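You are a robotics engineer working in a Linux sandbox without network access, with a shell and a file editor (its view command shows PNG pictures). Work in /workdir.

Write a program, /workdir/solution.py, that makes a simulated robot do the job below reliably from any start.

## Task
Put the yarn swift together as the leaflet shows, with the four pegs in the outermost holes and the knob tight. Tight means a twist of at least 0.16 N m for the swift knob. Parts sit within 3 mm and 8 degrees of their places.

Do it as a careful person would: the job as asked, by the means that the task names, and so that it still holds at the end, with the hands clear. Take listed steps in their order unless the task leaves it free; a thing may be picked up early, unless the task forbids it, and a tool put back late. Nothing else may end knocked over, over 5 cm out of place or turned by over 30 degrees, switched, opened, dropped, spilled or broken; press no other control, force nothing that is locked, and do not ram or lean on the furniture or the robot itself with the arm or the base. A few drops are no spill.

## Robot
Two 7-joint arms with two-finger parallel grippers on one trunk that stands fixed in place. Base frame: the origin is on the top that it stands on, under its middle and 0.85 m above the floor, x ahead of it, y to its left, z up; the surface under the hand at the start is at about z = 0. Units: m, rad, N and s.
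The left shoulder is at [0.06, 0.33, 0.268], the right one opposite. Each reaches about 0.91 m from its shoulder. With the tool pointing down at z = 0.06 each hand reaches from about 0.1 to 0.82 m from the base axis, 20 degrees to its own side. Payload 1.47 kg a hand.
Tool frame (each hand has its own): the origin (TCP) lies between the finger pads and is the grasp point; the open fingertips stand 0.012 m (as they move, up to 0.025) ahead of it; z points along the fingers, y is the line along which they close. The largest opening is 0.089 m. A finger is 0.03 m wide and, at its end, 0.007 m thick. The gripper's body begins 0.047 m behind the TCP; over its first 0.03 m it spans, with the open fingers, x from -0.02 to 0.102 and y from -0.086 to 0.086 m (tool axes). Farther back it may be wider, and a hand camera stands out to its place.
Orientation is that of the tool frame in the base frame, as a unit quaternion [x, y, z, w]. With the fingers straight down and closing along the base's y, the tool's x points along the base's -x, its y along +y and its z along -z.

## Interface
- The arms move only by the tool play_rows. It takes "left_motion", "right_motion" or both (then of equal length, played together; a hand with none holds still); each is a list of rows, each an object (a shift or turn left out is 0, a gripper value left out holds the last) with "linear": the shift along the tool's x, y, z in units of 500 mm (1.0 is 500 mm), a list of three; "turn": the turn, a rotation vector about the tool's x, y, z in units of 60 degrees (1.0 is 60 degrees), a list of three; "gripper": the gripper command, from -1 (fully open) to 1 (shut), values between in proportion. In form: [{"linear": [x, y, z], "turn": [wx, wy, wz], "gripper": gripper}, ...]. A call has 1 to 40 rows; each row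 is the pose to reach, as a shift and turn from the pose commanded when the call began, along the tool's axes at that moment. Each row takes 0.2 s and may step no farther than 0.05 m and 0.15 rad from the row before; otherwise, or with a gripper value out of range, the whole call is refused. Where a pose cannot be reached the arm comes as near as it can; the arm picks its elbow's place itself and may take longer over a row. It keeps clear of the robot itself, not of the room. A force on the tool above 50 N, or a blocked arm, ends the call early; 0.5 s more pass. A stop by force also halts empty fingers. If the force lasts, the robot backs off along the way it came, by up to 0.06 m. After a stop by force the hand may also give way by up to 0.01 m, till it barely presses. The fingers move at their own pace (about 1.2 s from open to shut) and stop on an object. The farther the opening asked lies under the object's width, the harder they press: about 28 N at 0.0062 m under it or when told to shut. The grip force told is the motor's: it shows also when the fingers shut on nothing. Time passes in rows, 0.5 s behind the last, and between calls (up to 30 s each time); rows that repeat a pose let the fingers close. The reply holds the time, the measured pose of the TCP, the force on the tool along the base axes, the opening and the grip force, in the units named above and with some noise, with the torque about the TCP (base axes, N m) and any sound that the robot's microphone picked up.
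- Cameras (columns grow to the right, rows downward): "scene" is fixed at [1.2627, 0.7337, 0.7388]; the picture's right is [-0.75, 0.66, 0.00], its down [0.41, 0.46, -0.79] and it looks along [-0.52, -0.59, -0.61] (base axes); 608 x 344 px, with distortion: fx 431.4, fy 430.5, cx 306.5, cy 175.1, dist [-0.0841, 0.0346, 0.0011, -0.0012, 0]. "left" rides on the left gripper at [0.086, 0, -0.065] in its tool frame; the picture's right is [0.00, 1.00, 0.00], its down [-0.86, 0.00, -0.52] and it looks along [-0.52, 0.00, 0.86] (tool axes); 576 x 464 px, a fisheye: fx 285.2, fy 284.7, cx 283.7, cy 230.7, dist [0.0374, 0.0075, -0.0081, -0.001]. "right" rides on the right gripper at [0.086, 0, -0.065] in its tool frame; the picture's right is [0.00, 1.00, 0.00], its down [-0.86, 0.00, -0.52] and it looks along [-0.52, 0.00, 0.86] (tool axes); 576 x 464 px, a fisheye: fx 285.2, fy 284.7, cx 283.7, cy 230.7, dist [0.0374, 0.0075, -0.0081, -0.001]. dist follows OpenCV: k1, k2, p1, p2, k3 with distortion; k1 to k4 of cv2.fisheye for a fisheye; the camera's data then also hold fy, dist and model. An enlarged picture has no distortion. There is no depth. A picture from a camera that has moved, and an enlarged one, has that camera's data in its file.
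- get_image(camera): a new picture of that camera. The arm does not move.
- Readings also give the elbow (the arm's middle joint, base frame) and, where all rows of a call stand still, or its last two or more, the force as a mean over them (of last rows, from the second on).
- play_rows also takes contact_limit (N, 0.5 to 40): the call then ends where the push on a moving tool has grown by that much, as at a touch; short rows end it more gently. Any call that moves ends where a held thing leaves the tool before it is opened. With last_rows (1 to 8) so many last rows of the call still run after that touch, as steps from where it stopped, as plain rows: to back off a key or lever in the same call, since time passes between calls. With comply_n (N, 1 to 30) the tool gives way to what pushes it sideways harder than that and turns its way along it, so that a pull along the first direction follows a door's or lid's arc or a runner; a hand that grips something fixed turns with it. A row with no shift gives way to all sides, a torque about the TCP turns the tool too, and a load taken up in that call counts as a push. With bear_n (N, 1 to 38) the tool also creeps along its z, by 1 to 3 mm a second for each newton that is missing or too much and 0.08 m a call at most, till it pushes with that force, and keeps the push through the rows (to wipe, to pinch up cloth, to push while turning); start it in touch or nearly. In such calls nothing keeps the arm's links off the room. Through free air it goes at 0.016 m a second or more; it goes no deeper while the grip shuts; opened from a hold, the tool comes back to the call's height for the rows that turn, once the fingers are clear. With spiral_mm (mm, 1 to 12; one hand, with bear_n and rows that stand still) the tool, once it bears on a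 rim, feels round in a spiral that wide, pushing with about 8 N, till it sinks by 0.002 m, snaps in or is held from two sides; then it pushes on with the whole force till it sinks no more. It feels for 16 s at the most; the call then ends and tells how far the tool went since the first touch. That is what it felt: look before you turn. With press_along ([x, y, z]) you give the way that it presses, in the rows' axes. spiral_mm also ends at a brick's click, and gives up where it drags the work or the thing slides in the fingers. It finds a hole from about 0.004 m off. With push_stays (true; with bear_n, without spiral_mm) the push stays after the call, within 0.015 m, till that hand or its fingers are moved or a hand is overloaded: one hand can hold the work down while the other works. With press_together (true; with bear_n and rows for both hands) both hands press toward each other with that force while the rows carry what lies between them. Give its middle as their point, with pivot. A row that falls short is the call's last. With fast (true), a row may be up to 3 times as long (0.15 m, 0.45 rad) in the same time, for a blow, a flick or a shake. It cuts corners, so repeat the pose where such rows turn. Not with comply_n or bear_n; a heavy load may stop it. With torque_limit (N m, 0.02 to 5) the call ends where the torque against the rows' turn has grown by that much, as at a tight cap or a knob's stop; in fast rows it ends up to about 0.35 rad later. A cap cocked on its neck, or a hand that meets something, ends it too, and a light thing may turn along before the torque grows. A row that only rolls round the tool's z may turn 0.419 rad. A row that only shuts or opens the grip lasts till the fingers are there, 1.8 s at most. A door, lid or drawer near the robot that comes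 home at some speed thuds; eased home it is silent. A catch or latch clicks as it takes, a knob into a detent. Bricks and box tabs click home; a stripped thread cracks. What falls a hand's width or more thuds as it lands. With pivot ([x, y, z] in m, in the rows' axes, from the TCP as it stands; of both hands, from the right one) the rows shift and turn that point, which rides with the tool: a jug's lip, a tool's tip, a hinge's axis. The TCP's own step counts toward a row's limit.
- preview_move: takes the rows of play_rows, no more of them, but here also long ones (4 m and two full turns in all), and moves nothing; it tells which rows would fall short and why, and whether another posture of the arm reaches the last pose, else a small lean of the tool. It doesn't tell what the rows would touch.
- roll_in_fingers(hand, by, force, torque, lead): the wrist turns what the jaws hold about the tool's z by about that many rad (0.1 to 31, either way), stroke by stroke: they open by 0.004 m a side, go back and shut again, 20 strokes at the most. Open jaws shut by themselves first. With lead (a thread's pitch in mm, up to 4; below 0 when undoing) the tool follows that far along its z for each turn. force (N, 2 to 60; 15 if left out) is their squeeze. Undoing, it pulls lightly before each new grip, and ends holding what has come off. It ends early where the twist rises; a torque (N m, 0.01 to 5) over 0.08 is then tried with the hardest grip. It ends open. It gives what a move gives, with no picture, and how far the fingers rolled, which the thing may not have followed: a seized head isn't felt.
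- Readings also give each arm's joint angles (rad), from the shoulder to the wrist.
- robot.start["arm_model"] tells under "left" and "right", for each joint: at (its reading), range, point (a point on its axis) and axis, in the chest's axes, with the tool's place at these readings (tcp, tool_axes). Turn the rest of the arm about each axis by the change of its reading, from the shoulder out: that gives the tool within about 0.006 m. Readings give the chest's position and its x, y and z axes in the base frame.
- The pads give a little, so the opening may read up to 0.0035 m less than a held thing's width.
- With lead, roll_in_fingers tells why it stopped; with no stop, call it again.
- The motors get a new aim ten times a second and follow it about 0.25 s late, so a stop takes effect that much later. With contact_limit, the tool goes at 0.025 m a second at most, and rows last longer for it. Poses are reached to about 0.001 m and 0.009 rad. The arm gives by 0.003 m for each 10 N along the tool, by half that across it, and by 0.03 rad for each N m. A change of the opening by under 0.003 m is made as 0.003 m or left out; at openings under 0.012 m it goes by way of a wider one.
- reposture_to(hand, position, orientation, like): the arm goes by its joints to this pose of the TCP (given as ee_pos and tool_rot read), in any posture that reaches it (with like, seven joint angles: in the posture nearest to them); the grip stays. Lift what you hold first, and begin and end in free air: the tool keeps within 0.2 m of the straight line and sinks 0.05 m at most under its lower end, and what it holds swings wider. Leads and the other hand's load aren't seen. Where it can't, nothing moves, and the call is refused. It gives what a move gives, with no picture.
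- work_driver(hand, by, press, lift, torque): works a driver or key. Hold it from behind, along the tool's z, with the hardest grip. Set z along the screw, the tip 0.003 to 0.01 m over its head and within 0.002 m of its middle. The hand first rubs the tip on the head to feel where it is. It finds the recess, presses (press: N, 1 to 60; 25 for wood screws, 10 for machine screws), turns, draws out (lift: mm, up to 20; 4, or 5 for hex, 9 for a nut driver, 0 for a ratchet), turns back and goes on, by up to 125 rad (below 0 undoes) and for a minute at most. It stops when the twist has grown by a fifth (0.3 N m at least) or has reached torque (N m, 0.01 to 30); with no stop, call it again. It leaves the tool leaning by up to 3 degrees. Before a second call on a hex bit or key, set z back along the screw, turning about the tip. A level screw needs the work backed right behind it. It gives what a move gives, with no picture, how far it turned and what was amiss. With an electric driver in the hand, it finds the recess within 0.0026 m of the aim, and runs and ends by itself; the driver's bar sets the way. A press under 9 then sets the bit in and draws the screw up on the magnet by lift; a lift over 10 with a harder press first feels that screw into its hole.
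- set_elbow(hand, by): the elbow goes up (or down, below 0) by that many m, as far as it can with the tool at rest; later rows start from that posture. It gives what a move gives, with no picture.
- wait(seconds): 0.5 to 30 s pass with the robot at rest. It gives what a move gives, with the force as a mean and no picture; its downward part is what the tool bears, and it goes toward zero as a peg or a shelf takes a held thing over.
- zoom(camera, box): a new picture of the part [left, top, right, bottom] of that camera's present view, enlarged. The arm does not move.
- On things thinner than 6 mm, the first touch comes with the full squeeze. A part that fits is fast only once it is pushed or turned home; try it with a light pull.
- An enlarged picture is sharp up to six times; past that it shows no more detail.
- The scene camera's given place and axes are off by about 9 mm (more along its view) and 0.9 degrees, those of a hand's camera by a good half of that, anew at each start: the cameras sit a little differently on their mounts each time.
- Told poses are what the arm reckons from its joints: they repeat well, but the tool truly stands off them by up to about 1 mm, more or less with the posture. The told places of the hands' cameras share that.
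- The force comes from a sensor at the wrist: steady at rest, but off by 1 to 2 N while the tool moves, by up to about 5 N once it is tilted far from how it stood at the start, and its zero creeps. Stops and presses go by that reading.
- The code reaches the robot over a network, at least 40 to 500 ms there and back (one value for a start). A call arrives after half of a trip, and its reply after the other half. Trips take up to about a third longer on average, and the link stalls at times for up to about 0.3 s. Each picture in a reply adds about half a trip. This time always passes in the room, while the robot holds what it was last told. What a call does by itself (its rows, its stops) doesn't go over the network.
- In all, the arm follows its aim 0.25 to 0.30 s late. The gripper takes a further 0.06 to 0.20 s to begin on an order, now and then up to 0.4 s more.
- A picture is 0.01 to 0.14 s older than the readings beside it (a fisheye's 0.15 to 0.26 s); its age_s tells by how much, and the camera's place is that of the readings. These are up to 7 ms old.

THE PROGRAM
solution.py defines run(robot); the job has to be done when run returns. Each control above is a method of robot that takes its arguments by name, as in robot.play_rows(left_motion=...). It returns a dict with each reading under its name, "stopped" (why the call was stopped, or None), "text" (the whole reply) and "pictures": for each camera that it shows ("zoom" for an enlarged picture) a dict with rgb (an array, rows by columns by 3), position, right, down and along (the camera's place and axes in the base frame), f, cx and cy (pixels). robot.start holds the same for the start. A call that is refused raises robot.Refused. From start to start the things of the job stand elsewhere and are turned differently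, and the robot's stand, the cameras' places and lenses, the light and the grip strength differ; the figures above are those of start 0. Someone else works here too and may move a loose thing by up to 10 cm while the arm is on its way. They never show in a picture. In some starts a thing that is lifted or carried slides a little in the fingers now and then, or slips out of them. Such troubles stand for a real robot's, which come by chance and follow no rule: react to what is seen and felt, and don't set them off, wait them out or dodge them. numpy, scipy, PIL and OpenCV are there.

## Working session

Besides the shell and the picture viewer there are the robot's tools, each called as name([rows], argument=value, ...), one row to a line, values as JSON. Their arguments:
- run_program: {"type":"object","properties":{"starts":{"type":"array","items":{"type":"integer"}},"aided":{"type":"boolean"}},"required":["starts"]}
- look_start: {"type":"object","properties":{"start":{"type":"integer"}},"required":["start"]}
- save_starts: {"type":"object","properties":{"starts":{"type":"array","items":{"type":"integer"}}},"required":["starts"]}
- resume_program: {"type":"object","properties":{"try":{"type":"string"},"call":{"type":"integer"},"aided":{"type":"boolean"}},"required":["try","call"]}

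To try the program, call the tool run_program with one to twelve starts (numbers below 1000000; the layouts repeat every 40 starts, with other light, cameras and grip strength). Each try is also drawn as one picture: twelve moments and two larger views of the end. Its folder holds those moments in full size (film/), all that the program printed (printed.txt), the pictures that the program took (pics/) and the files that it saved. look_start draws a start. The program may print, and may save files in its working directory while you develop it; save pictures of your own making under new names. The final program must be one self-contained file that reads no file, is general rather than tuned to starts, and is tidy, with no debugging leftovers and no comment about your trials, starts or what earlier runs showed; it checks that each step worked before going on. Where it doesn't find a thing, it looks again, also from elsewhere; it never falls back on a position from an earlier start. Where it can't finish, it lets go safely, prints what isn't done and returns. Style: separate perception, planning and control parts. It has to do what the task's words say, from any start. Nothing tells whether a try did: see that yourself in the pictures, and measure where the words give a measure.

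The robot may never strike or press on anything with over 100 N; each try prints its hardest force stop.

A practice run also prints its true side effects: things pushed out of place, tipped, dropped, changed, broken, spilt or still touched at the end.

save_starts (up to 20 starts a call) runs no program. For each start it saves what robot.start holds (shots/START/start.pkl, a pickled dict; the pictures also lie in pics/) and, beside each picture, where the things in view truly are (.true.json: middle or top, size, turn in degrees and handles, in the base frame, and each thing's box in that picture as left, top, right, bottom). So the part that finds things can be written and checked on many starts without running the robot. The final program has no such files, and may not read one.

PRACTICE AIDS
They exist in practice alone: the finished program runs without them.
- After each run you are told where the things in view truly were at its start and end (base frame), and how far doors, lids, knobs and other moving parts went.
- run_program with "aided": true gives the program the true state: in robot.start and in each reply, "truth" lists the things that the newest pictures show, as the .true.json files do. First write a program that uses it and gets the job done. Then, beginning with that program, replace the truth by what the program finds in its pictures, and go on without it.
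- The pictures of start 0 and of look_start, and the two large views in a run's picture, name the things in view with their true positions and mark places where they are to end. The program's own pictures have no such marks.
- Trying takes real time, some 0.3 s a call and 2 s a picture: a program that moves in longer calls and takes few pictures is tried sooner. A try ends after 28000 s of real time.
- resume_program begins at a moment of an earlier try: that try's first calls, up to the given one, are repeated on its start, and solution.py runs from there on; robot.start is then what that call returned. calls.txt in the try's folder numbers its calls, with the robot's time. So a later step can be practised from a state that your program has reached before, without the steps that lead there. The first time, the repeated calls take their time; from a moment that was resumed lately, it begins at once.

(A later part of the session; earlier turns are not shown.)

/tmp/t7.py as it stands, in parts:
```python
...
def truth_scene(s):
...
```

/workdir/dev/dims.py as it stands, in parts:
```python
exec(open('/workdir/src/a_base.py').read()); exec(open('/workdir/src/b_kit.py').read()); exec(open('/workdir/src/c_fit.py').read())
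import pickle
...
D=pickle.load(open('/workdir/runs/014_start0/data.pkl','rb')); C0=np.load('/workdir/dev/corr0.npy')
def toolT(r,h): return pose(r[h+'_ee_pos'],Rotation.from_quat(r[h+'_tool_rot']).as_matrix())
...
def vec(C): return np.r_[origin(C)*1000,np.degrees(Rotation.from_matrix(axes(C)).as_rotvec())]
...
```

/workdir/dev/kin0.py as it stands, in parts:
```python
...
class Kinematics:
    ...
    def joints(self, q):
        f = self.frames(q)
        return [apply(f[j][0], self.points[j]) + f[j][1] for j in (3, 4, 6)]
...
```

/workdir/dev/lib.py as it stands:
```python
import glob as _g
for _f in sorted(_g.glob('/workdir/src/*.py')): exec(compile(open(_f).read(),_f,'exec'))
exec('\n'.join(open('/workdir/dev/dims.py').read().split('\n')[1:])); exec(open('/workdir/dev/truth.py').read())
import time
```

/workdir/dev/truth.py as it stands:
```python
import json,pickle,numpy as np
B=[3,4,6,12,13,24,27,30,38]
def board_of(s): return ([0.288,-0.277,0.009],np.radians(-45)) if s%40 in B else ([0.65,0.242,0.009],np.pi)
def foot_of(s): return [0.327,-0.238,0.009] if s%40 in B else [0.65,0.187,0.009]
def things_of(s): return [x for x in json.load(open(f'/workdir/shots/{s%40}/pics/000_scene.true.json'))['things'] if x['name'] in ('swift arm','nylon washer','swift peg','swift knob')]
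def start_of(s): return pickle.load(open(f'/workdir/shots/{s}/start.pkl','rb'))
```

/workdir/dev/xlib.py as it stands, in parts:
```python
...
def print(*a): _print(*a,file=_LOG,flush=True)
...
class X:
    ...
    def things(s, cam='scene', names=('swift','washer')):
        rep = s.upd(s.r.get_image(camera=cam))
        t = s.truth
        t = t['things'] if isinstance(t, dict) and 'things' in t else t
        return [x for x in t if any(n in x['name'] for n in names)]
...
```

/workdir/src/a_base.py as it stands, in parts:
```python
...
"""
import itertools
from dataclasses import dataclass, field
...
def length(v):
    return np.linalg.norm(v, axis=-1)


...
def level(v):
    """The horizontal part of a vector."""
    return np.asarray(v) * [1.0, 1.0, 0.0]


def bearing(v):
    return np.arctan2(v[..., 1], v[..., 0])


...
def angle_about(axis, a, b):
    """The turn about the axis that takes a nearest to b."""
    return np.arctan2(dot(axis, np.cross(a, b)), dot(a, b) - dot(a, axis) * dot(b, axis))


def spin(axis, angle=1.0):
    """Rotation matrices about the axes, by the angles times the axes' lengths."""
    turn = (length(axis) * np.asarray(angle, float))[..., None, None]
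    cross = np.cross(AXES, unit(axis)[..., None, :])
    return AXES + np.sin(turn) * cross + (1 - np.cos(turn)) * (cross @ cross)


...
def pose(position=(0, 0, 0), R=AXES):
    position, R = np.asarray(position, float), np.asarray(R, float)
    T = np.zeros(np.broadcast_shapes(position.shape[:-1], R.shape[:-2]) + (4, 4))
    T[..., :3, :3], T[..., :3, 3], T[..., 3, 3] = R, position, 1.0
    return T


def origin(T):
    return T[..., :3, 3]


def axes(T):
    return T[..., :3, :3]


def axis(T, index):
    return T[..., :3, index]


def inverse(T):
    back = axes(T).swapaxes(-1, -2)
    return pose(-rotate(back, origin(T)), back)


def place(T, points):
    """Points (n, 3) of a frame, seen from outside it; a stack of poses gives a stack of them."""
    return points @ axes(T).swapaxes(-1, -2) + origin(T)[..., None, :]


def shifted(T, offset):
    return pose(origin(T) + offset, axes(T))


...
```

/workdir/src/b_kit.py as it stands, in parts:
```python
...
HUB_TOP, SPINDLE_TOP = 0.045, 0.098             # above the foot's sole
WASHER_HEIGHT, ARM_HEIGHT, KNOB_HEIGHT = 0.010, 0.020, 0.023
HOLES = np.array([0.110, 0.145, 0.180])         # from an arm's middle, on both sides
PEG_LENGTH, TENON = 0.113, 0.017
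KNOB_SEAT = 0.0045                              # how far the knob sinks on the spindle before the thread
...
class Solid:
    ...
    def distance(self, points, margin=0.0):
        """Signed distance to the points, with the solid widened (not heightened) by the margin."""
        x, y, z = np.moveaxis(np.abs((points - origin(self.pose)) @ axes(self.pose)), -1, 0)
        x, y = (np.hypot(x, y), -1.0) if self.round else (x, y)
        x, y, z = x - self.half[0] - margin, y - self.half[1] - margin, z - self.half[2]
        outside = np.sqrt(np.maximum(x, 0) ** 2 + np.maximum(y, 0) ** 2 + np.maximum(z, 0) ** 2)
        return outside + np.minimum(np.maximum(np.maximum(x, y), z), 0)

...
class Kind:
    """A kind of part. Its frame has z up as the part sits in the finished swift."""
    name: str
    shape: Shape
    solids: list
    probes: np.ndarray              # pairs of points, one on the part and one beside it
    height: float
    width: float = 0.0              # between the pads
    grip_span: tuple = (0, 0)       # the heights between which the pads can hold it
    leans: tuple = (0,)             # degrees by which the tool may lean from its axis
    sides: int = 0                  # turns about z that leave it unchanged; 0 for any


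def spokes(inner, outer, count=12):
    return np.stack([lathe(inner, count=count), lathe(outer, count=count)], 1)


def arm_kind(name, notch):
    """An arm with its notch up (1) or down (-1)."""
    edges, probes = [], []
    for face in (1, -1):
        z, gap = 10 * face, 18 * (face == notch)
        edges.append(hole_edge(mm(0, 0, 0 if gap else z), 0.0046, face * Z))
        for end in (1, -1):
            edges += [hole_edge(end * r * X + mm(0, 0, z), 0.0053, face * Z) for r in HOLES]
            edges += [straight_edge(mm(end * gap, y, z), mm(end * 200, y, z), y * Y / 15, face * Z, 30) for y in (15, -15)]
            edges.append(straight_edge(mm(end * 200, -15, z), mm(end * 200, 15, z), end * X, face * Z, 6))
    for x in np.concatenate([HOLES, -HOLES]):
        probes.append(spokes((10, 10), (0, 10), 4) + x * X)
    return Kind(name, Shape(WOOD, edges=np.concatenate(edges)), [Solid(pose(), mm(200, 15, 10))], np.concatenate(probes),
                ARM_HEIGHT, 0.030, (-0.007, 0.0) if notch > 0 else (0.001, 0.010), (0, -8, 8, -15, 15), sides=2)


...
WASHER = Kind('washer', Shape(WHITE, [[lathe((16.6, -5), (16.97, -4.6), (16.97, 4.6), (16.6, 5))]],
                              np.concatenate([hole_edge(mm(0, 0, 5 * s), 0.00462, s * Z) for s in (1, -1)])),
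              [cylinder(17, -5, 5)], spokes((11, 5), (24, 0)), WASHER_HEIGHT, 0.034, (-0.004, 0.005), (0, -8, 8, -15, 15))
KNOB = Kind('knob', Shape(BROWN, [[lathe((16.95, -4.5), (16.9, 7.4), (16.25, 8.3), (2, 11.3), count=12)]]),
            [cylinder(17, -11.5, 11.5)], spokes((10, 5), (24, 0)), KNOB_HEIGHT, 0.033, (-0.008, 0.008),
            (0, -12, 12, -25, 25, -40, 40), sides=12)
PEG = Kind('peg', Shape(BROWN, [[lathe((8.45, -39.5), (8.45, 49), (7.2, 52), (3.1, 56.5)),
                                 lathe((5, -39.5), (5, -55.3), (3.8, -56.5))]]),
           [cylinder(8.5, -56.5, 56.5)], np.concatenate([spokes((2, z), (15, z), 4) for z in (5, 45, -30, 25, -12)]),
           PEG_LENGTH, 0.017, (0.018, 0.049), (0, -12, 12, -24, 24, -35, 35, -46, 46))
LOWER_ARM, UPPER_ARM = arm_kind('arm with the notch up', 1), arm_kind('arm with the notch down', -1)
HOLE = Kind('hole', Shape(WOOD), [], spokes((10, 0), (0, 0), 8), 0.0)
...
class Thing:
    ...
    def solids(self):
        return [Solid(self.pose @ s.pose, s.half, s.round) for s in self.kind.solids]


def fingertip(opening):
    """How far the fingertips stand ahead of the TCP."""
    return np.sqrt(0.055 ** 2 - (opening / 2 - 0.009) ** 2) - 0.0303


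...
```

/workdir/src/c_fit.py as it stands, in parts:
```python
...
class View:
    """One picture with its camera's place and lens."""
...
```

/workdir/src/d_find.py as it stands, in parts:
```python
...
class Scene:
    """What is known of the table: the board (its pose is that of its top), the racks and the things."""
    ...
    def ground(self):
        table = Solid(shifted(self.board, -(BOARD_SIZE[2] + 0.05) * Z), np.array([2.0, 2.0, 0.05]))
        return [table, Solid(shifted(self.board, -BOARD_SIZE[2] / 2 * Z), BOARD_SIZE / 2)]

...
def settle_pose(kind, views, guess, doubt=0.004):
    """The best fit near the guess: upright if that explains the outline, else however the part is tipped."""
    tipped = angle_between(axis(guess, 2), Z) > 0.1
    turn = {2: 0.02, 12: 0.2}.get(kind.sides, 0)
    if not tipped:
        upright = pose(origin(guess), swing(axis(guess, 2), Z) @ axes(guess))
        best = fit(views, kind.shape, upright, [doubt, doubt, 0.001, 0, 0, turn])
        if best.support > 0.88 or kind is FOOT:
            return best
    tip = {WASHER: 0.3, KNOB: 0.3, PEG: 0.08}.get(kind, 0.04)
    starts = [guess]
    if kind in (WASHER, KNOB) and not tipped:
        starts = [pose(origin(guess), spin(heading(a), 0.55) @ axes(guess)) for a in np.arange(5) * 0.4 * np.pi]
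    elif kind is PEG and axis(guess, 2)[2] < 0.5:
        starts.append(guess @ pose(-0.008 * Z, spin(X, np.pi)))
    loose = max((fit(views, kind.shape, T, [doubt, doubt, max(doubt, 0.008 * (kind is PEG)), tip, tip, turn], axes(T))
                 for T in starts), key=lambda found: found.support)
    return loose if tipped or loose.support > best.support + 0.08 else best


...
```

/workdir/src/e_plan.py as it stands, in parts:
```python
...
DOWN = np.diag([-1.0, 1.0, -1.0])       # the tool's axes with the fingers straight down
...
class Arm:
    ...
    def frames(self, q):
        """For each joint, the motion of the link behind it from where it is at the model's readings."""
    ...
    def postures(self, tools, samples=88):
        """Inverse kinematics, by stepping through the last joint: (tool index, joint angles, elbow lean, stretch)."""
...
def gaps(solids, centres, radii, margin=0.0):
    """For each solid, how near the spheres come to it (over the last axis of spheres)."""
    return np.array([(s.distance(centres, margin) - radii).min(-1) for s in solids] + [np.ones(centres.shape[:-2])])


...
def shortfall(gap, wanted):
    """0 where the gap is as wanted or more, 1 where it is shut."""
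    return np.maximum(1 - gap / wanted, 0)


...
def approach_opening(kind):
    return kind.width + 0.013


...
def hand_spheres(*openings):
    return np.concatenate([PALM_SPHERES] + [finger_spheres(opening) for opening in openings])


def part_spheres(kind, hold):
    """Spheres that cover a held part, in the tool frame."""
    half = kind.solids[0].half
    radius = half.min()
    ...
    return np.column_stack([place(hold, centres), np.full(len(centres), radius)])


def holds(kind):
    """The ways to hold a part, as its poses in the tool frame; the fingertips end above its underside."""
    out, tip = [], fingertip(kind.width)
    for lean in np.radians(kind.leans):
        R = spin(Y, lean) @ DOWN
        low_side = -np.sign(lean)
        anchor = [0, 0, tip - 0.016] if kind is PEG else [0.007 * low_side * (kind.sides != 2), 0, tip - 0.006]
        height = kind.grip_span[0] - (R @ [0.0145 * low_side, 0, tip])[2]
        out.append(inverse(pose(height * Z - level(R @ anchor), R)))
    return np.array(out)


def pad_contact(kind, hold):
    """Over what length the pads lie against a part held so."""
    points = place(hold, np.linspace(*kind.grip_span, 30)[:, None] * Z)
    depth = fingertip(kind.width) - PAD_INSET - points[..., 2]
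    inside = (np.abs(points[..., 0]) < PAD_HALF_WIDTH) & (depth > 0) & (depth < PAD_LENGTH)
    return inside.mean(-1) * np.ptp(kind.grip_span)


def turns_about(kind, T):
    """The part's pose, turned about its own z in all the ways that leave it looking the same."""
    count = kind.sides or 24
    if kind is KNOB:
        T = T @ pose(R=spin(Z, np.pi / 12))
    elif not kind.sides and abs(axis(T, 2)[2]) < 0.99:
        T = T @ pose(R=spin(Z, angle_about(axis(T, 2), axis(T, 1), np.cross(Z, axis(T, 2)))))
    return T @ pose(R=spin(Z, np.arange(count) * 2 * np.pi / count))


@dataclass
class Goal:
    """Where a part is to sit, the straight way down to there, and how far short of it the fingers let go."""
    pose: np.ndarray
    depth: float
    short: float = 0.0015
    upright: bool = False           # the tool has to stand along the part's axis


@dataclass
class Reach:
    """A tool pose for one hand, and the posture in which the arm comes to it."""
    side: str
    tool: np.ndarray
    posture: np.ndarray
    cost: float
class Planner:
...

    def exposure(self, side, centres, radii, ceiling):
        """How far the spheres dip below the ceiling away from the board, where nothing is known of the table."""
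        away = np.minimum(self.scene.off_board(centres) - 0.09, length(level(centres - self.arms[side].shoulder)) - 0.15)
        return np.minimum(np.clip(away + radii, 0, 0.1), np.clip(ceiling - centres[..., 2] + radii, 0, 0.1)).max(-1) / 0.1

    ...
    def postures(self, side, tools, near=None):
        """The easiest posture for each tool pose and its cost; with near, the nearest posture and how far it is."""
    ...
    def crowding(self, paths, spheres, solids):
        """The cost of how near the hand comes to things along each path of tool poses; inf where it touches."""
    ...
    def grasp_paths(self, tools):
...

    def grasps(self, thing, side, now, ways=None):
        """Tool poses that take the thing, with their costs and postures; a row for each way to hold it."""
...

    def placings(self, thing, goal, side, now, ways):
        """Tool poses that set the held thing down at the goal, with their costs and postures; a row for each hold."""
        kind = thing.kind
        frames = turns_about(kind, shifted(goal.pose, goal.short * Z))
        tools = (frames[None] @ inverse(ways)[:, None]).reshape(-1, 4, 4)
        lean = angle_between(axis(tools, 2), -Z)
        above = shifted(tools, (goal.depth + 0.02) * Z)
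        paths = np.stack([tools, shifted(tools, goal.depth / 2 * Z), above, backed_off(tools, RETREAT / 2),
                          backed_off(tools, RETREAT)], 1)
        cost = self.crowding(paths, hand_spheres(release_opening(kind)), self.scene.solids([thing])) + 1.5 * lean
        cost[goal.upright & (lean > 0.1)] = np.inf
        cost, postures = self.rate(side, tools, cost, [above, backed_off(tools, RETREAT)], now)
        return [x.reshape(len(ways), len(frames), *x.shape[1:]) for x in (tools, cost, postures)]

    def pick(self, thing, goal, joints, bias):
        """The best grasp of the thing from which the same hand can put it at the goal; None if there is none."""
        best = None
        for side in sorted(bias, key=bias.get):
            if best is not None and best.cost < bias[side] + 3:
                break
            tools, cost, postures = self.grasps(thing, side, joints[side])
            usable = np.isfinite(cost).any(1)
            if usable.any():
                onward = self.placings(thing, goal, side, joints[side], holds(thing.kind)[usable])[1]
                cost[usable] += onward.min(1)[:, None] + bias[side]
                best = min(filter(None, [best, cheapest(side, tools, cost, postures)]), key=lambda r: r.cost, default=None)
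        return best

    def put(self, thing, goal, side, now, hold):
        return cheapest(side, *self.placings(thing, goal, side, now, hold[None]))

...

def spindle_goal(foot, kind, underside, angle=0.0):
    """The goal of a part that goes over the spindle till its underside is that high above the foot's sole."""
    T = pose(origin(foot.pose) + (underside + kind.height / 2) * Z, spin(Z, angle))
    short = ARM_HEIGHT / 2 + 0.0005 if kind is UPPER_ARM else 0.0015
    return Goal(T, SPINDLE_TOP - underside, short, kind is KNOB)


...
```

View /workdir/start0/pics/000_scene.png

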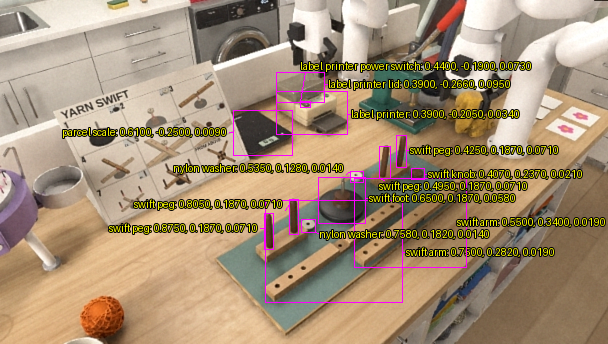

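```bash
cd /workdir && sed -i 's/(-0.007, 0.0) if notch > 0/(-0.009, 0.0) if notch > 0/' src/b_kit.py && sed -n '1,12p' /tmp/t7.py > dev/scene_truth.py && cat > /tmp/t8.py <<'E'
exec(open('/workdir/dev/scene_truth.py').read())
s=0; st=start_of(s); sc=truth_scene(s); P=Planner(st,sc); J={h:np.array(st[h+'_joint angles']) for h in SIDES}
thing=[t for t in sc.things if t.kind is WASHER and t.pose[0,3]>.7][0]
kind=WASHER; solids=sc.solids([thing]); ways=holds(kind); frames=turns_about(kind,thing.pose)
tools=(frames[None] @ inverse(ways)[:, None]).reshape(-1, 4, 4)
spheres = hand_spheres(approach_opening(kind), kind.width)
depth = gaps(sc.ground(), place(tools, spheres[:, :3]), spheres[:, 3]).min(0)
print('depth',depth.reshape(5,24)[:,0]*1000)
tools = shifted(tools, np.clip(0.0008 - depth, 0, 0.02)[:, None] * Z)
print('contact',pad_contact(kind, inverse(tools) @ thing.pose).reshape(5,24)[:,0]*1000)
print([np.round(np.degrees(bearing(-axis(T,0)))) for T in tools[:24]])
print(P.crowding(P.grasp_paths(tools), spheres, solids).reshape(5,24).round(0))
print(P.postures('left',tools)[1].reshape(5,24).round(0))
print(P.grasps(thing,'left',J['left'])[1].round(0))
paths=P.grasp_paths(tools); c=place(paths,spheres[:,:3])
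for i in (3*24+12,4*24+12,3*24,4*24):
  for s_ in solids:
    d=s_.distance(c[i],0.002)-spheres[:,3]
    if d.min()<0.003: k=np.unravel_index(d.argmin(),d.shape); print(i,origin(s_.pose),d.min()*1000,k,spheres[k[1]]*1000)
E
python3 /tmp/t8.py
```

```text
depth [1.   1.24 1.24 1.4  1.4 ]
contact [6.9 6.  6.  5.4 5.4]
[np.float64(127.0), np.float64(142.0), np.float64(157.0), np.float64(172.0), np.float64(-173.0), np.float64(-158.0), np.float64(-143.0), np.float64(-128.0), np.float64(-113.0), np.float64(-98.0), np.float64(-83.0), np.float64(-68.0), np.float64(-53.0), np.float64(-38.0), np.float64(-23.0), np.float64(-8.0), np.float64(7.0), np.float64(22.0), np.float64(37.0), np.float64(52.0), np.float64(67.0), np.float64(82.0), np.float64(97.0), np.float64(112.0)]
[[inf inf inf inf inf inf inf inf inf inf inf inf inf inf inf inf inf inf inf inf inf inf inf inf]
 [inf inf inf inf inf inf inf inf inf inf inf inf inf inf inf inf inf inf inf inf inf inf inf inf]
 [inf inf inf inf inf inf inf inf inf inf inf inf inf inf inf inf inf inf inf inf inf inf inf inf]
 [inf inf inf inf inf inf inf inf inf inf inf inf inf inf inf inf inf inf inf inf inf inf inf inf]
 [inf inf inf inf inf inf inf inf inf inf inf inf inf inf inf inf inf inf inf inf inf inf inf inf]]
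[[ 2.  3.  2.  2.  2.  2.  2.  2.  2.  2.  2.  2.  2.  3.  4.  4.  2.  2.  2.  2.  2.  2.  2.  2.]
 [inf inf inf inf inf inf inf inf  4.  2.  1.  1.  1.  1.  2.  1.  1.  1.  1.  1.  2.  3.  5. inf]
 [ 1.  1.  1.  1.  1.  1.  1.  1.  2.  3.  5. inf inf inf inf inf inf inf inf inf  4.  2.  1.  1.]
 [inf inf inf inf inf inf inf inf inf  2.  1.  1.  0.  1.  2.  0.  0.  0.  0.  1.  2.  4. inf inf]
 [ 0.  0.  0.  0.  0.  0.  1.  1.  2.  4. inf inf inf inf inf inf inf inf inf inf inf  2.  1.  1.]]
[[inf inf inf inf inf inf inf inf inf inf inf inf inf inf inf inf inf inf inf inf inf inf inf inf]
 [inf inf inf inf inf inf inf inf inf inf inf inf inf inf inf inf inf inf inf inf inf inf inf inf]
 [inf inf inf inf inf inf inf inf inf inf inf inf inf inf inf inf inf inf inf inf inf inf inf inf]
 [inf inf inf inf inf inf inf inf inf inf inf inf inf inf inf inf inf inf inf inf inf inf inf inf]
 [inf inf inf inf inf inf inf inf inf inf inf inf inf inf inf inf inf inf inf inf inf inf inf inf]]
84 [0.84 0.19 0.02] -12.816661471900026 (np.int64(0), np.int64(38)) [-12.5   27.    19.25   3.5 ]
84 [0.81 0.19 0.07] 0.4951403256489898 (np.int64(0), np.int64(38)) [-12.5   27.    19.25   3.5 ]
108 [0.84 0.19 0.02] -9.251130644524293 (np.int64(0), np.int64(39)) [-12.5   27.    11.75   3.5 ]
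108 [0.81 0.19 0.07] -23.08802921261457 (np.int64(1), np.int64(23)) [  4.  30. -74.  25.]
72 [0.84 0.19 0.02] -9.251130644524293 (np.int64(0), np.int64(101)) [ 12.5  -27.    11.75   3.5 ]
72 [0.81 0.19 0.07] -24.88917662493744 (np.int64(1), np.int64(21)) [  4. -30. -74.  25.]
96 [0.84 0.19 0.02] -12.816661471900026 (np.int64(0), np.int64(100)) [ 12.5  -27.    19.25   3.5 ]
96 [0.81 0.19 0.07] -1.9652141214331256 (np.int64(0), np.int64(14)) [ 21. -44. -55.   8.]
```

```bash
cd /workdir && cat > /tmp/t9.py <<'E'
exec(open('/workdir/dev/lib.py').read())
for d in pickle.load(open('runs/015_start5/data.pkl','rb'))[:8]+D[-6:]:
    p=d['pic']; T=toolT(d['read'],d['hand']); m=inverse(T)@View(p).pose
    print(d['tag'],p['rgb'].shape,round(p['f'],1),round(p['cx'],1),round(p['cy'],1),p.get('model'),origin(m)*1000,axis(m,2), [k for k in p if k not in('rgb','f','cx','cy','position','right','down','along')])
st=start_of(5); print([k for k in st]); print(st['pictures']['left'].keys())
E
python3 /tmp/t9.py; ls runs/013_start0; cut -c1-330 runs/013_start0/log.txt | head -70
```

```text
fingers (576, 576, 3) 345.2 287.1 103.2 None [ 85.5   1.1 -65.6] [-0.52 -0.    0.86] ['age_s']
fingers (576, 576, 3) 345.2 287.1 103.2 None [ 86.8   -0.13 -64.2 ] [-0.52  0.    0.85] ['age_s']
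fingers (576, 576, 3) 557.9 286.9 23.6 None [ 86.8   -0.13 -64.1 ] [-0.52  0.    0.85] ['age_s']
fingers (576, 576, 3) 345.2 287.1 103.2 None [ 86.8   -0.13 -64.1 ] [-0.52  0.    0.85] ['age_s']
raw (464, 576, 3) 285.2 283.7 230.7 fisheye [ 86.07  -0.19 -63.91] [-0.52  0.    0.86] ['fy', 'dist', 'model', 'age_s']
wide (576, 576, 3) 430.4 287.1 434.1 None [ 86.07  -0.19 -63.91] [-0.52  0.    0.86] ['age_s']
raw (464, 576, 3) 285.2 283.7 230.7 fisheye [ 86.02  -0.56 -64.09] [-0.52  0.    0.86] ['fy', 'dist', 'model', 'age_s']
wide (576, 576, 3) 430.4 287.1 434.1 None [ 86.02  -0.56 -64.09] [-0.52  0.    0.86] ['age_s']
knob (576, 576, 3) 1749.3 285.8 585.9 None [ 86.34  -0.3  -64.4 ] [-0.52  0.    0.86] ['age_s']
washer (576, 576, 3) 1747.0 292.1 598.4 None [ 85.95   0.21 -64.36] [-0.52  0.    0.86] ['age_s']
peg (576, 576, 3) 642.4 290.0 148.9 None [ 86.49   0.35 -64.16] [-0.52 -0.    0.86] ['age_s']
peg (576, 576, 3) 668.3 289.7 235.8 None [ 86.33  -0.55 -64.37] [-0.52  0.    0.86] ['age_s']
arm (576, 576, 3) 826.4 290.0 429.2 None [ 85.93   0.48 -64.52] [-0.52 -0.    0.86] ['age_s']
arm (576, 576, 3) 774.3 498.3 463.7 None [ 86.49   0.21 -64.04] [-0.52 -0.    0.86] ['age_s']
['stopped', 'text', 'time', 'left_ee_pos', 'left_tool_rot', 'left_contact_force', 'left_moment', 'left_width', 'left_grip_force', 'left_joint angles', 'left_elbow', 'right_ee_pos', 'right_tool_rot', 'right_contact_force', 'right_moment', 'right_width', 'right_grip_force', 'right_joint angles', 'right_elbow', 'chest position', 'chest axes', 'pictures', 'arm_model']
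dict_keys(['position', 'right', 'down', 'along', 'f', 'cx', 'cy', 'fy', 'dist', 'model', 'age_s', 'rgb'])
calls.txt
film
film.png
log.txt
pics
printed.txt
solution.py
126 wait pos=[0.65, 0.187, 0.1418]  F=[0.2, 0.1, 0.1] M=[-0.01, 0.03, 0.0] w=0.034 g=27.7 stop=None 
128 step pos=[0.6495, 0.1872, 0.1377]  F=[-4.3, 1.7, 3.2] M=[0.03, -0.01, 0.0] w=0.034 g=27.7 stop=None 
     swift knob [0.65, 0.187, 0.114] -55.0 0 [0.102, 0.125]
137 roll pos=[0.651, 0.1857, 0.1358]  F=[0.0, 0.3, 0.7] M=[-0.03, 0.0, 0.0] w=0.0508 g=0.0 stop=None fingers rolled: 3.002 | strokes: 2
   q [-0.337, 0.698, 0.773, 1.529, -0.52, 1.131, -2.454] sw 27
     swift knob [0.65, 0.187, 0.113] 133.0 0 [0.102, 0.125]
     swift foot [0.65, 0.187, 0.058] 180.0 0 [0.009, 0.107]
[ 179.8856    0.0081 -171.8533]
171 roll pos=[0.6496, 0.1869, 0.1344]  F=[0.4, 0.2, 1.0] M=[-0.02, 0.04, 0.0] w=0.0508 g=0.0 stop=None fingers rolled: 6.283 | strokes: 3
   q [-0.23, 0.637, 0.614, 1.546, -0.407, 1.091, -2.512] sw 20
     swift knob [0.65, 0.187, 0.112] 134.0 0 [0.1, 0.123]
     swift foot [0.65, 0.187, 0.058] 180.0 0 [0.009, 0.107]
[ 179.5513    0.1482 -171.5109]
236 roll pos=[0.6507, 0.1869, 0.1315]  F=[-0.1, 0.0, 0.5] M=[0.0, -0.02, 0.0] w=0.0508 g=0.0 stop=None fingers rolled: 16.057 | strokes: 6
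   q [-0.246, 0.642, 0.627, 1.555, -0.41, 1.073, -2.859] sw 21
     swift knob [0.65, 0.187, 0.109] -66.0 0 [0.097, 0.12]
     swift foot [0.65, 0.187, 0.058] 180.0 0 [0.009, 0.107]
[-179.9204    0.3535  168.522 ]
296 roll pos=[0.6504, 0.1876, 0.1292]  F=[0.1, 0.2, 0.7] M=[-0.03, 0.01, 0.0] w=0.0504 g=0.0 stop=the twist at the wrist rose to the torque asked for fingers rolled: 11.676 | strokes: 6 | stopped: the twist at the wrist rose to the torque asked for
   q [-0.063, 0.576, 0.377, 1.581, -0.241, 1.018, -1.602] sw 12
     swift knob [0.65, 0.187, 0.106] -55.0 0 [0.095, 0.118]
     swift foot [0.65, 0.187, 0.058] 180.0 0 [0.009, 0.107]
[-179.3033    0.2298 -113.826 ]
310 roll pos=[0.6506, 0.1879, 0.1293]  F=[-0.3, 0.1, 0.3] M=[-0.01, -0.05, 0.0] w=0.0504 g=0.1 stop=the twist at the wrist rose to the torque asked for fingers rolled: 0.017 | strokes: 2 | stopped: the twist at the wrist rose to the torque asked for
   q [-0.068, 0.578, 0.384, 1.581, -0.244, 1.018, -1.642] sw 12
     swift knob [0.65, 0.187, 0.106] -55.0 0 [0.095, 0.118]
     swift foot [0.65, 0.187, 0.058] 180.0 0 [0.009, 0.107]
[-179.308     0.2445 -116.2429]
['stopped', 'text', 'time', 'chest position', 'chest axes', 'fingers rolled', 'strokes', 'truth', 'pictures']
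```

```bash
cd /workdir && cat > /tmp/t9.py <<'E'
exec(open('/workdir/dev/lib.py').read())
for d in pickle.load(open('runs/015_start5/data.pkl','rb'))[1:14]:
    p=d['pic']; h=d['hand']; T=toolT(d['read'],h); m=inverse(T)@View(p).pose
    print(d['tag'],[float(x) for x in p['position']],[float(x) for x in p['along']],d['read'][h+'_ee_pos'],d['read'][h+'_tool_rot'],vec(m))
E
python3 /tmp/t9.py; grep -n "" runs/013_start0/calls.txt | tail -22 | cut -c1-200
```

```text
fingers [0.6869, 0.2702, 0.2643] [-0.5196, -0.0014, -0.8544] [0.6001, 0.2699, 0.2001] [1.0, 0.001, 0.0, 0.0] [ 86.8   -0.13 -64.2  -24.54 -24.52  87.53]
fingers [0.6869, 0.2702, 0.2642] [-0.5196, -0.0015, -0.8544] [0.6001, 0.2699, 0.2001] [1.0, 0.001, 0.0, 0.0] [ 86.8   -0.13 -64.1  -24.55 -24.51  87.53]
fingers [0.6869, 0.2702, 0.2642] [-0.5196, -0.0014, -0.8544] [0.6001, 0.2699, 0.2001] [1.0, 0.001, 0.0, 0.0] [ 86.8   -0.13 -64.1  -24.54 -24.52  87.53]
raw [0.5574, 0.1952, 0.2638] [0.257, 0.4472, -0.8567] [0.6002, 0.2698, 0.1998] [-0.501, 0.866, -0.001, 0.0] [ 86.07  -0.19 -63.91 -24.47 -24.29  87.67]
wide [0.5574, 0.1952, 0.2638] [0.2569, 0.4472, -0.8567] [0.6002, 0.2698, 0.1998] [-0.501, 0.866, -0.001, 0.0] [ 86.07  -0.19 -63.91 -24.47 -24.28  87.67]
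raw [0.6435, 0.1951, 0.2645] [-0.2588, 0.4494, -0.855] [0.6002, 0.2695, 0.2005] [0.866, -0.501, 0.0, -0.001] [ 86.02  -0.56 -64.09 -24.52 -24.35  87.58]
wide [0.6435, 0.1951, 0.2645] [-0.2588, 0.4494, -0.855] [0.6002, 0.2695, 0.2005] [0.866, -0.501, 0.0, -0.001] [ 86.02  -0.56 -64.09 -24.52 -24.34  87.58]
raw [0.6869, 0.2697, 0.2643] [-0.5199, 0.0017, -0.8542] [0.6002, 0.2694, 0.2003] [1.0, 0.0, -0.001, -0.001] [ 86.57  -0.43 -64.17 -24.46 -24.46  87.57]
wide [0.6869, 0.2697, 0.2643] [-0.5199, 0.0017, -0.8542] [0.6002, 0.2694, 0.2003] [1.0, 0.0, -0.001, -0.001] [ 86.57  -0.43 -64.17 -24.46 -24.46  87.57]
raw [0.6437, 0.3448, 0.264] [-0.2612, -0.4498, -0.8541] [0.6001, 0.2698, 0.2] [0.866, 0.5, -0.001, 0.0] [ 86.64   0.2  -64.15 -24.46 -24.51  87.55]
wide [0.6437, 0.3448, 0.264] [-0.2611, -0.4498, -0.8541] [0.6001, 0.2698, 0.2] [0.866, 0.5, -0.001, 0.0] [ 86.64   0.2  -64.15 -24.46 -24.5   87.55]
raw [0.5572, 0.3453, 0.2642] [0.257, -0.4493, -0.8557] [0.5998, 0.27, 0.2003] [0.5, 0.866, 0.0, 0.0] [ 86.51   0.76 -63.9  -24.32 -24.52  87.56]
wide [0.5572, 0.3453, 0.2642] [0.257, -0.4493, -0.8557] [0.5998, 0.27, 0.2003] [0.5, 0.866, 0.0, 0.0] [ 86.51   0.76 -63.9  -24.32 -24.52  87.56]
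61:61 118.0 s play_rows
62:62 118.1 s zoom
63:63 121.0 s reposture_to
64:64 122.5 s play_rows
65:65 122.7 s get_image
66:66 122.9 s zoom
67:67 124.8 s play_rows
68:68 124.9 s get_image
69:69 126.1 s wait
70:70 127.7 s play_rows
71:71 127.8 s get_image
72:72 137.4 s roll_in_fingers
73:73 137.6 s get_image
74:74 171.2 s roll_in_fingers
75:75 171.3 s get_image
76:76 235.6 s roll_in_fingers
77:77 235.7 s get_image
78:78 296.5 s roll_in_fingers
79:79 296.7 s get_image
80:80 309.5 s roll_in_fingers
81:81 309.6 s get_image
82:82 309.9 s zoom
```

```bash
cd /workdir && cat > /tmp/t9.py <<'E'
exec(open('/workdir/dev/lib.py').read())
for f in ('runs/015_start5','runs/015_start17','runs/014_start0'):
  data=[d for d in pickle.load(open(f+'/data.pkl','rb')) if d['tag']!='wide' and d['hand']=='left']
  M=[inverse(toolT(d['read'],d['hand']))@View(d['pic']).pose for d in data]
  Rm=Rotation.from_matrix([axes(m) for m in M]).mean().as_matrix(); pm=np.mean([origin(m) for m in M],0); print(f,pm*1000)
  last=None
  for d,m in zip(data,M):
    T=toolT(d['read'],d['hand']); T2=View(d['pic']).pose@inverse(pose(pm,Rm))
    if last is not None and np.allclose(T,last): continue
    last=T
    print('%-8s'%d['tag'],origin(T),'dpos',(origin(T2)-origin(T))*1000,'drot',Rotation.from_matrix(axes(T2)@axes(T).T).as_rotvec()*1000)
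E
python3 /tmp/t9.py
```

```text
runs/015_start5 [ 86.53  -0.08 -64.08]
fingers  [0.6  0.27 0.2 ] dpos [0.19 0.03 0.24] drot [0.09 1.36 0.35]
raw      [0.6  0.27 0.2 ] dpos [ 0.21  0.25 -0.35] drot [-0.82  2.88 -0.91]
raw      [0.6  0.27 0.2 ] dpos [ 0.08  0.57 -0.07] drot [-1.54  0.95  0.31]
raw      [0.6  0.27 0.2 ] dpos [0.06 0.37 0.07] drot [ 0.21 -0.28 -0.08]
raw      [0.6  0.27 0.2 ] dpos [ 0.24 -0.02  0.1 ] drot [ 0.14  0.8  -0.08]
raw      [0.6  0.27 0.2 ] dpos [ 0.53  0.36 -0.27] drot [-0.32  2.66 -0.42]
runs/015_start17 [ 86.09   0.01 -64.19]
fingers  [0.6  0.27 0.2 ] dpos [-0.34 -0.03  0.01] drot [-0.51 -0.36 -0.46]
fingers  [0.6  0.27 0.2 ] dpos [-0.35 -0.12 -0.08] drot [-0.47 -0.28 -0.49]
fingers  [0.6  0.27 0.2 ] dpos [0.05 0.09 0.43] drot [-0.06 -0.14 -0.39]
raw      [0.6  0.27 0.2 ] dpos [-0.32 -0.34  0.09] drot [ 0.83 -0.75 -1.28]
raw      [0.6  0.27 0.2 ] dpos [-0.44 -0.16 -0.12] drot [-0.35 -0.61  1.38]
raw      [0.6  0.27 0.2 ] dpos [-0.1  -0.08 -0.18] drot [0.29 0.05 0.03]
raw      [0.6  0.27 0.2 ] dpos [-0.25  0.12 -0.05] drot [-0.37  0.14  0.08]
raw      [0.6  0.27 0.2 ] dpos [-0.56  0.12 -0.08] drot [0.01 0.27 1.11]
runs/014_start0 [ 86.16  -0.02 -64.29]
fingers  [0.6  0.27 0.2 ] dpos [-0.31 -0.02 -0.19] drot [-1.28 -0.4  -1.02]
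fingers  [0.6  0.27 0.2 ] dpos [-0.31 -0.02 -0.09] drot [-1.28 -0.4  -1.02]
fingers  [0.6  0.27 0.2 ] dpos [-0.31  0.08 -0.09] drot [-1.16 -0.4  -1.01]
raw      [0.6  0.27 0.2 ] dpos [-0.26 -0.2   0.12] drot [-1.77 -0.68 -0.49]
raw      [0.6  0.27 0.2 ] dpos [-0.06  0.03  0.23] drot [0.84 0.07 1.4 ]
raw      [0.6  0.27 0.2 ] dpos [-0.25  0.08 -0.2 ] drot [-0.99 -0.15 -1.19]
raw      [0.6  0.27 0.2 ] dpos [-0.37  0.47  0.16] drot [-0.3  -0.61  0.97]
raw      [0.6  0.27 0.2 ] dpos [-0.41  0.17  0.02] drot [-1.   -1.13 -1.47]
foot     [0.69 0.15 0.17] dpos [-0.24  0.06 -0.32] drot [-0.39 -0.86  0.12]
foot     [0.67 0.23 0.17] dpos [-0.08  0.32  0.43] drot [0.52 0.62 1.2 ]
knob     [0.41 0.24 0.17] dpos [-0.27 -0.36 -0.03] drot [1.22 0.84 2.02]
knob     [0.41 0.24 0.17] dpos [-0.28 -0.06  0.24] drot [-1.1  -1.   -0.14]
washer   [0.54 0.13 0.17] dpos [-0.38  0.12  0.19] drot [0.85 1.14 0.07]
peg      [0.43 0.14 0.17] dpos [-0.12 -0.34 -0.1 ] drot [ 0.64 -1.61 -0.89]
peg      [0.46 0.24 0.17] dpos [-0.35  0.2   0.04] drot [ 0.45 -1.    1.42]
arm      [0.39 0.34 0.17] dpos [-0.37  0.11  0.16] drot [-0.35 -2.62  0.17]
arm      [0.7  0.28 0.17] dpos [-0.13 -0.45 -0.36] drot [-1.05 -1.72  0.91]
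```

```bash
cd /workdir && python3 - <<'E'
import re
p='src/b_kit.py'; s=open(p).read()
s=s.replace("""    leans: tuple = (0,)             # degrees by which the tool may lean from its axis
    sides: int = 0                  # turns about z that leave it unchanged; 0 for any
""","""    leans: tuple = (0,)             # degrees by which the tool may lean from its axis, either way
    turns: int = 1                  # from how many sides round its z it is taken
    turn_doubt: float = 0.0         # how loosely a guess knows its turn about z; 0 where that does not show
""")
s=s.replace("(0, -8, 8, -15, 15), sides=2)","(0, 8, 15), 2, 0.02)")
s=s.replace("""spokes((11, 5), (24, 0)), WASHER_HEIGHT, 0.034, (-0.004, 0.005), (0, -8, 8, -15, 15))""","""spokes((11, 5), (24, 0)), WASHER_HEIGHT, 0.034, (-0.004, 0.005), (0, 10, 20, 30), 48)""")
s=s.replace("(0, -12, 12, -25, 25, -40, 40), sides=12)","(0, 12, 25, 40), 48, 0.2)")
s=s.replace("(0, -12, 12, -24, 24, -35, 35, -46, 46))","(0, 12, 24, 35, 46, 60, 75, 90), 24)")
open(p,'w').write(s)
p='src/d_find.py'; s=open(p).read()
s=s.replace("    turn = {2: 0.02, 12: 0.2}.get(kind.sides, 0)\n","    turn = kind.turn_doubt\n")
open(p,'w').write(s)
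p='src/e_plan.py'; s=open(p).read()
a=s.index("def holds(kind):"); b=s.index("def pad_contact")
s=s[:a]+'''def holds(kind):
    """The ways to hold a part, as its poses in the tool frame; the fingertips end above its underside."""
    out, tip = [], fingertip(kind.width)
    for lean in np.radians(sorted({*kind.leans, *np.negative(kind.leans)}, key=abs)):
        R, low_side = spin(Y, lean) @ DOWN, -np.sign(lean)
        if kind is PEG:
            out.append(inverse(pose(0.033 * Z - R @ [0, 0, tip - 0.006 - 0.01 * np.cos(lean)], R)))
            continue
        height = kind.grip_span[0] - (R @ [0.0145 * low_side, 0, tip])[2]
        for off_centre in ([0.0] if kind in ARMS else [0.007 * low_side] if lean else [0.0, 0.006, -0.006]):
            out.append(inverse(pose(height * Z - level(R @ [off_centre, 0, tip - 0.006]), R)))
    return np.array(out)


'''+s[b:]
a=s.index("def turns_about"); b=s.index("@dataclass\nclass Reach")
s=s[:a]+'''def turns_about(kind, T):
    """The part's pose, turned about its own z in all the ways that it is taken or put."""
    if kind not in ARMS:
        side = np.cross(Z, axis(T, 2)) if abs(axis(T, 2)[2]) < 0.99 else Y
        T = T @ pose(R=spin(Z, angle_about(axis(T, 2), axis(T, 1), side)))
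    return T @ pose(R=spin(Z, np.arange(kind.turns) * 2 * np.pi / kind.turns))


@dataclass
class Seat:
    """Where a part belongs: a point on another thing, reached straight down from `depth` above it."""
    base: Thing
    offset: np.ndarray              # the part's middle in the frame of the base
    depth: float
    short: float = 0.0015           # how far above its place the fingers let it go
    angle: float = 0.0              # the bearing of its x
    across: Thing = None            # an arm that it has to cross at right angles

    @property
    def pose(self):
        angle = bearing(axis(self.across.pose, 0)) + np.pi / 2 if self.across else self.angle
        return pose(origin(self.base.pose @ pose(self.offset)), spin(Z, angle))


'''+s[b:]
s=s.replace("        cost[goal.upright & (lean > 0.1)] = np.inf\n","")
s=s.replace("thing, goal, side, now, ways","thing, seat, side, now, ways").replace("shifted(goal.pose, goal.short * Z)","shifted(seat.pose, seat.short * Z)").replace("goal.depth","seat.depth")
s=s.replace("def pick(self, thing, goal,","def pick(self, thing, seat,").replace("self.placings(thing, goal, side, joints[side], holds(thing.kind)[usable])","self.placings(thing, seat, side, joints[side], holds(thing.kind)[usable])")
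s=s.replace("def put(self, thing, goal,","def put(self, thing, seat,").replace("*self.placings(thing, goal, side, now, hold[None])","*self.placings(thing, seat, side, now, hold[None])")
s=s.replace("set the held thing down at the goal","set the held thing on its seat").replace("can put it at the goal","can bring it to its seat")
s=s.replace('''    def exposure(self''','''    def supposing(self, things):
        """A planner for the same table with these things on it."""
        other = copy.copy(self)
        other.scene = Scene(self.scene.board, self.scene.racks, list(things))
        return other

    def exposure(self''')
a=s.index("def spindle_goal")
s=s[:a]+'''def spindle_seat(foot, kind, underside, **more):
    """The seat of a part that goes over the spindle till its underside is that high above the foot's sole."""
    return Seat(foot, (underside + kind.height / 2) * Z, SPINDLE_TOP - underside, **more)


def lower_arm_seat(foot, angle):
    return spindle_seat(foot, LOWER_ARM, CROSS_BOTTOM, angle=angle)


def upper_arm_seat(foot, lower):
    """The fingers meet the lower arm when the notches are half way into each other; from there it sinks by itself."""
    return spindle_seat(foot, UPPER_ARM, CROSS_BOTTOM, short=ARM_HEIGHT / 2 + 0.0005, across=lower)


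def peg_seats(arms):
    return [Seat(arm, np.array([end * HOLES[-1], 0, ARM_HEIGHT / 2 + PEG_LENGTH / 2 - TENON]), TENON)
            for arm in arms for end in (1, -1)]


def laid_cross(foot, angle):
    lower = Thing(LOWER_ARM, lower_arm_seat(foot, angle).pose)
    return [lower, Thing(UPPER_ARM, upper_arm_seat(foot, lower).pose)]


def cross_angle(planner, foot, arms, later, joints, bias):
    """The bearing for the lower arm that leaves the most room for the arms, their holes and the parts taken later."""
    angles = np.radians(np.arange(0, 180, 7.5))
    crosses = [laid_cross(foot, angle) for angle in angles]
    others = planner.scene.solids([foot, *arms]) + planner.trunk
    spheres = np.array([np.concatenate([part_spheres(arm.kind, arm.pose) for arm in cross]) for cross in crosses])
    total = 60 * shortfall(gaps(others, spheres[..., :3], spheres[..., 3]).min(0), 0.035) ** 2
    for thing in [arms[1], *later]:
        tools, cost = planner.best_grasps(thing, joints, bias, 40)
        paths, hand = planner.grasp_paths(tools), hand_spheres(approach_opening(thing.kind))
        for i, cross in enumerate(crosses if len(cost) else ()):
            solids = [solid for arm in cross if arm.kind is not thing.kind for solid in arm.solids()]
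            hindrance = np.min(cost + planner.crowding(paths, hand, solids)) - cost.min()
            total[i] += min(hindrance, 6 if thing.kind in (WASHER, KNOB) else 30)
    bare = planner.supposing(thing for thing in planner.scene.things if thing not in arms)

    def strain(i):
        steps = [(LOWER_ARM, lower_arm_seat(foot, angles[i])), (UPPER_ARM, upper_arm_seat(foot, crosses[i][0]))]
        steps += [(PEG, seat) for seat in peg_seats(crosses[i])]
        return sum(min(40, *(bare.placings(Thing(kind, seat.pose), seat, side, joints[side], holds(kind)[:7:3])[1].min() + bias[side]
                             for side in SIDES)) for kind, seat in steps)

    return angles[min(np.argsort(total)[:6], key=lambda i: total[i] + 0.5 * strain(i))]


def spare_seat(planner, thing, side, now):
    """A free place on the board, near the thing, from which the hand can take it again; None if there is none."""
    scene = planner.scene
    spots = scene.spots(0.02, -0.025)
    low, high = (gaps(scene.solids([thing]), spots[:, None] + height * Z, 0.0).min(0) for height in (0.012, 0.07))
    cost = 20 * shortfall(low, 0.05) ** 2 + 20 * shortfall(high, 0.1) ** 2 + 3 * length(spots - origin(thing.pose))
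    rated = []
    for spot in spots[np.argsort(np.where(low > 0.022, cost, np.inf))[:8]]:
        seat = Seat(Thing(HOLE, pose(spot)), thing.kind.height / 2 * Z, 0.0, 0.0005)
        moved = Thing(thing.kind, seat.pose)
        trial = planner.supposing([moved] + [other for other in scene.things if other is not thing])
        rated.append((trial.grasps(moved, side, now, holds(thing.kind)[:1])[1].min(), seat))
    cost, seat = min(rated, key=lambda pair: pair[0])
    return seat if np.isfinite(cost) else None
'''
s=s.replace('''    def placings(self''','''    def best_grasps(self, thing, joints, bias, count):
        """The easiest few grasps of the thing by either hand: their tool poses and costs."""
        rated = {side: self.grasps(thing, side, joints[side]) for side in SIDES}
        tools = np.concatenate([rated[side][0].reshape(-1, 4, 4) for side in SIDES])
        cost = np.concatenate([rated[side][1].ravel() + bias[side] for side in SIDES])
        best = np.argsort(cost)[:min(count, np.isfinite(cost).sum())]
        return tools[best], cost[best]

    def placings(self''')
open(p,'w').write(s)
p='src/b_kit.py'; s=open(p).read()
s=s.replace("LOWER_ARM, UPPER_ARM = arm_kind(","LOWER_ARM, UPPER_ARM = ARMS = arm_kind(")
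s=s.replace("HOLES = np.array(","CROSS_BOTTOM = HUB_TOP + WASHER_HEIGHT\nHOLES = np.array(")
open(p,'w').write(s)
p='src/a_base.py'; s=open(p).read()
s=s.replace("import itertools","import copy\nimport itertools")
open(p,'w').write(s)
E
cat > /tmp/t7.py <<'E'
exec(open('/workdir/dev/scene_truth.py').read())
import sys
for s in map(int,sys.argv[1:]):
    st=start_of(s); sc=truth_scene(s); P=Planner(st,sc); J={h:np.array(st[h+'_joint angles']) for h in SIDES}; bias={'left':0,'right':3} if s not in B else {'left':3,'right':0}
    foot=sc.things[0]; of=lambda k:[t for t in sc.things if t.kind is k]; arms=of(LOWER_ARM)+of(UPPER_ARM); W=sorted(of(WASHER),key=lambda t:length(origin(t.pose)-origin(foot.pose)))
    t0=time.time(); a=cross_angle(P,foot,arms,W[1:]+of(KNOB)+of(PEG),J,bias); print(s,'angle',np.degrees(a),time.time()-t0)
    def do(t,g):
        t0=time.time(); r=P.pick(t,g,J,bias)
        if r is None: print(t.kind.name,origin(t.pose),'NONE'); t.pose=g.pose; return
        hold=inverse(r.tool)@t.pose; p=P.put(t,g,r.side,r.posture,hold)
        d=lambda T:'yaw %4.0f tilt %3.0f'%(np.degrees(bearing(-axis(T,0))),np.degrees(np.arcsin(axis(T,0)[2])))
        print('%-8s'%t.kind.name[-8:],origin(t.pose)[:2],r.side,'%.1f'%r.cost,d(r.tool),r.posture,'->',p and (d(p.tool),'%.1f'%p.cost),'%.1fs'%(time.time()-t0)); t.pose=g.pose
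    do(W[0],spindle_seat(foot,WASHER,HUB_TOP)); do(arms[0],lower_arm_seat(foot,a)); do(arms[1],upper_arm_seat(foot,arms[0]))
    do(W[1],spindle_seat(foot,WASHER,.075)); do(of(KNOB)[0],spindle_seat(foot,KNOB,SPINDLE_TOP-KNOB_SEAT))
    G=peg_seats(arms); S=P.arms['left'].shoulder
    for t,g in zip(sorted(of(PEG),key=lambda t:length(origin(t.pose)-S)),sorted(G,key=lambda g:length(origin(g.pose)-S))): do(t,g)
E
python3 /tmp/t7.py 0 3
```

```text
0 angle 59.99999999999999 5.387053966522217
washer   [0.76 0.18] left 12.5 yaw  158 tilt   0 [ 0.01  1.1   0.5   0.77 -0.45  1.35 -0.03] -> ('yaw  143 tilt   0', '2.1') 0.4s
notch up [0.75 0.28] left 5.8 yaw  180 tilt   0 [-0.17  0.99  0.48  0.97 -0.42  1.26  0.24] -> ('yaw -120 tilt   0', '2.2') 0.0s
tch down [0.55 0.34] left 5.2 yaw   -0 tilt   0 [-0.95  0.38  0.98  2.11 -0.41  0.86 -2.87] -> ('yaw  150 tilt   0', '3.1') 0.0s
washer   [0.54 0.13] left 5.6 yaw  -15 tilt   0 [-0.31  0.44  0.77  1.99 -0.4   0.87 -2.73] -> ('yaw   63 tilt   0', '2.8') 0.6s
knob     [0.41 0.24] left 3.7 yaw   75 tilt   0 [ 1.61 -0.72 -1.35  2.54 -0.87  1.   -0.93] -> ('yaw  152 tilt   0', '1.3') 0.5s
peg      [0.42 0.19] left 1.4 yaw   -0 tilt   0 [ 1.64 -0.55 -1.16  2.36 -0.57  1.09 -2.31] -> ('yaw   15 tilt   0', '0.4') 1.0s
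peg      [0.49 0.19] left 3.6 yaw   60 tilt   0 [ 1.98 -0.25 -1.6   2.16 -0.29  1.   -1.55] -> ('yaw -120 tilt   0', '2.7') 0.7s
peg      [0.81 0.19] left 3.5 yaw  135 tilt  24 [-0.2   0.79  0.47  1.25 -0.08  0.83 -0.66] -> ('yaw  135 tilt  24', '1.0') 0.3s
peg      [0.88 0.19] left 5.0 yaw  150 tilt  46 [-0.18  0.79  0.42  1.49  0.38  0.2  -0.86] -> ('yaw  135 tilt  46', '1.8') 0.2s
3 angle 0.0 8.019689559936523
washer   [ 0.27 -0.15] right 7.0 yaw  158 tilt -20 [ 1.61 -0.56 -1.17  2.67 -0.28  0.96  1.14] -> ('yaw  170 tilt -20', '2.4') 1.7s
notch up [ 0.19 -0.23] right 10.9 yaw  135 tilt  -8 [ 1.65 -0.63 -0.96  2.77  2.64 -0.83 -1.21] -> ('yaw  180 tilt  -8', '2.6') 0.1s
tch down [ 0.29 -0.42] right 7.4 yaw  135 tilt -15 [ 0.1  -0.37 -0.56  2.68 -0.12  1.03  0.45] -> ('yaw  -90 tilt -15', '3.0') 0.1s
washer   [ 0.58 -0.39] right 5.8 yaw   45 tilt  -1 [-0.91  0.51  0.9   1.96 -0.49  0.9   2.59] -> ('yaw  180 tilt -30', '3.7') 1.2s
knob     [ 0.47 -0.29] right 5.3 yaw  -83 tilt   0 [-1.45  0.17  1.55  2.42 -0.26  0.74 -1.42] -> ('yaw   -7 tilt   0', '1.5') 0.6s
peg      [ 0.17 -0.08] right 3.6 yaw  -60 tilt -12 [ 1.92 -0.56 -0.55  2.59 -0.42  1.24 -0.45] -> ('yaw   30 tilt -12', '1.3') 1.0s
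peg      [ 0.22 -0.13] right 4.6 yaw  180 tilt -24 [ 1.46 -0.46 -0.79  2.51 -0.03  1.28  0.79] -> ('yaw -135 tilt -24', '2.0') 0.9s
peg      [ 0.44 -0.35] right 3.1 yaw  165 tilt -12 [-1.71  0.34  1.72  2.19 -0.29  1.23  0.45] -> ('yaw   45 tilt -12', '1.6') 0.9s
peg      [ 0.49 -0.4 ] right 1.8 yaw  105 tilt   0 [-1.78  0.55  1.76  2.23 -0.61  1.11  1.62] -> ('yaw   60 tilt   0', '1.0') 1.1s
```

```bash
cd /workdir && (python3 /tmp/t7.py $(seq 0 19) > /tmp/o1.txt & python3 /tmp/t7.py $(seq 20 39) > /tmp/o2.txt; wait); cat /tmp/o1.txt /tmp/o2.txt | awk '/angle/{s=$1; printf "%s:%d ",$1,$3+0.5; next} {if ($0 ~ /NONE/ || $0 ~ /None/) print "\n" s, $0; else { for(i=1;i<=NF;i++) if(($i=="left"||$i=="right") && $(i+1)>13) print "\n" s, $0 }}' | cut -c1-170
```

```text
0:60 1:38 2:30 3:0 4:0 5:38 6:0 7:45 8:68 9:38 10:68 11:30 12:0 13:0 14:38 15:60 16:30 17:45 18:38 19:30 20:30 21:68 22:38 23:38 24:0 25:30 26:38 27:0 28:38 
28 washer [0.38 0.18 0.01] NONE
29:45 30:0 31:38 32:38 33:38 34:45 35:38 36:45 37:38 38:0 39:38 
```

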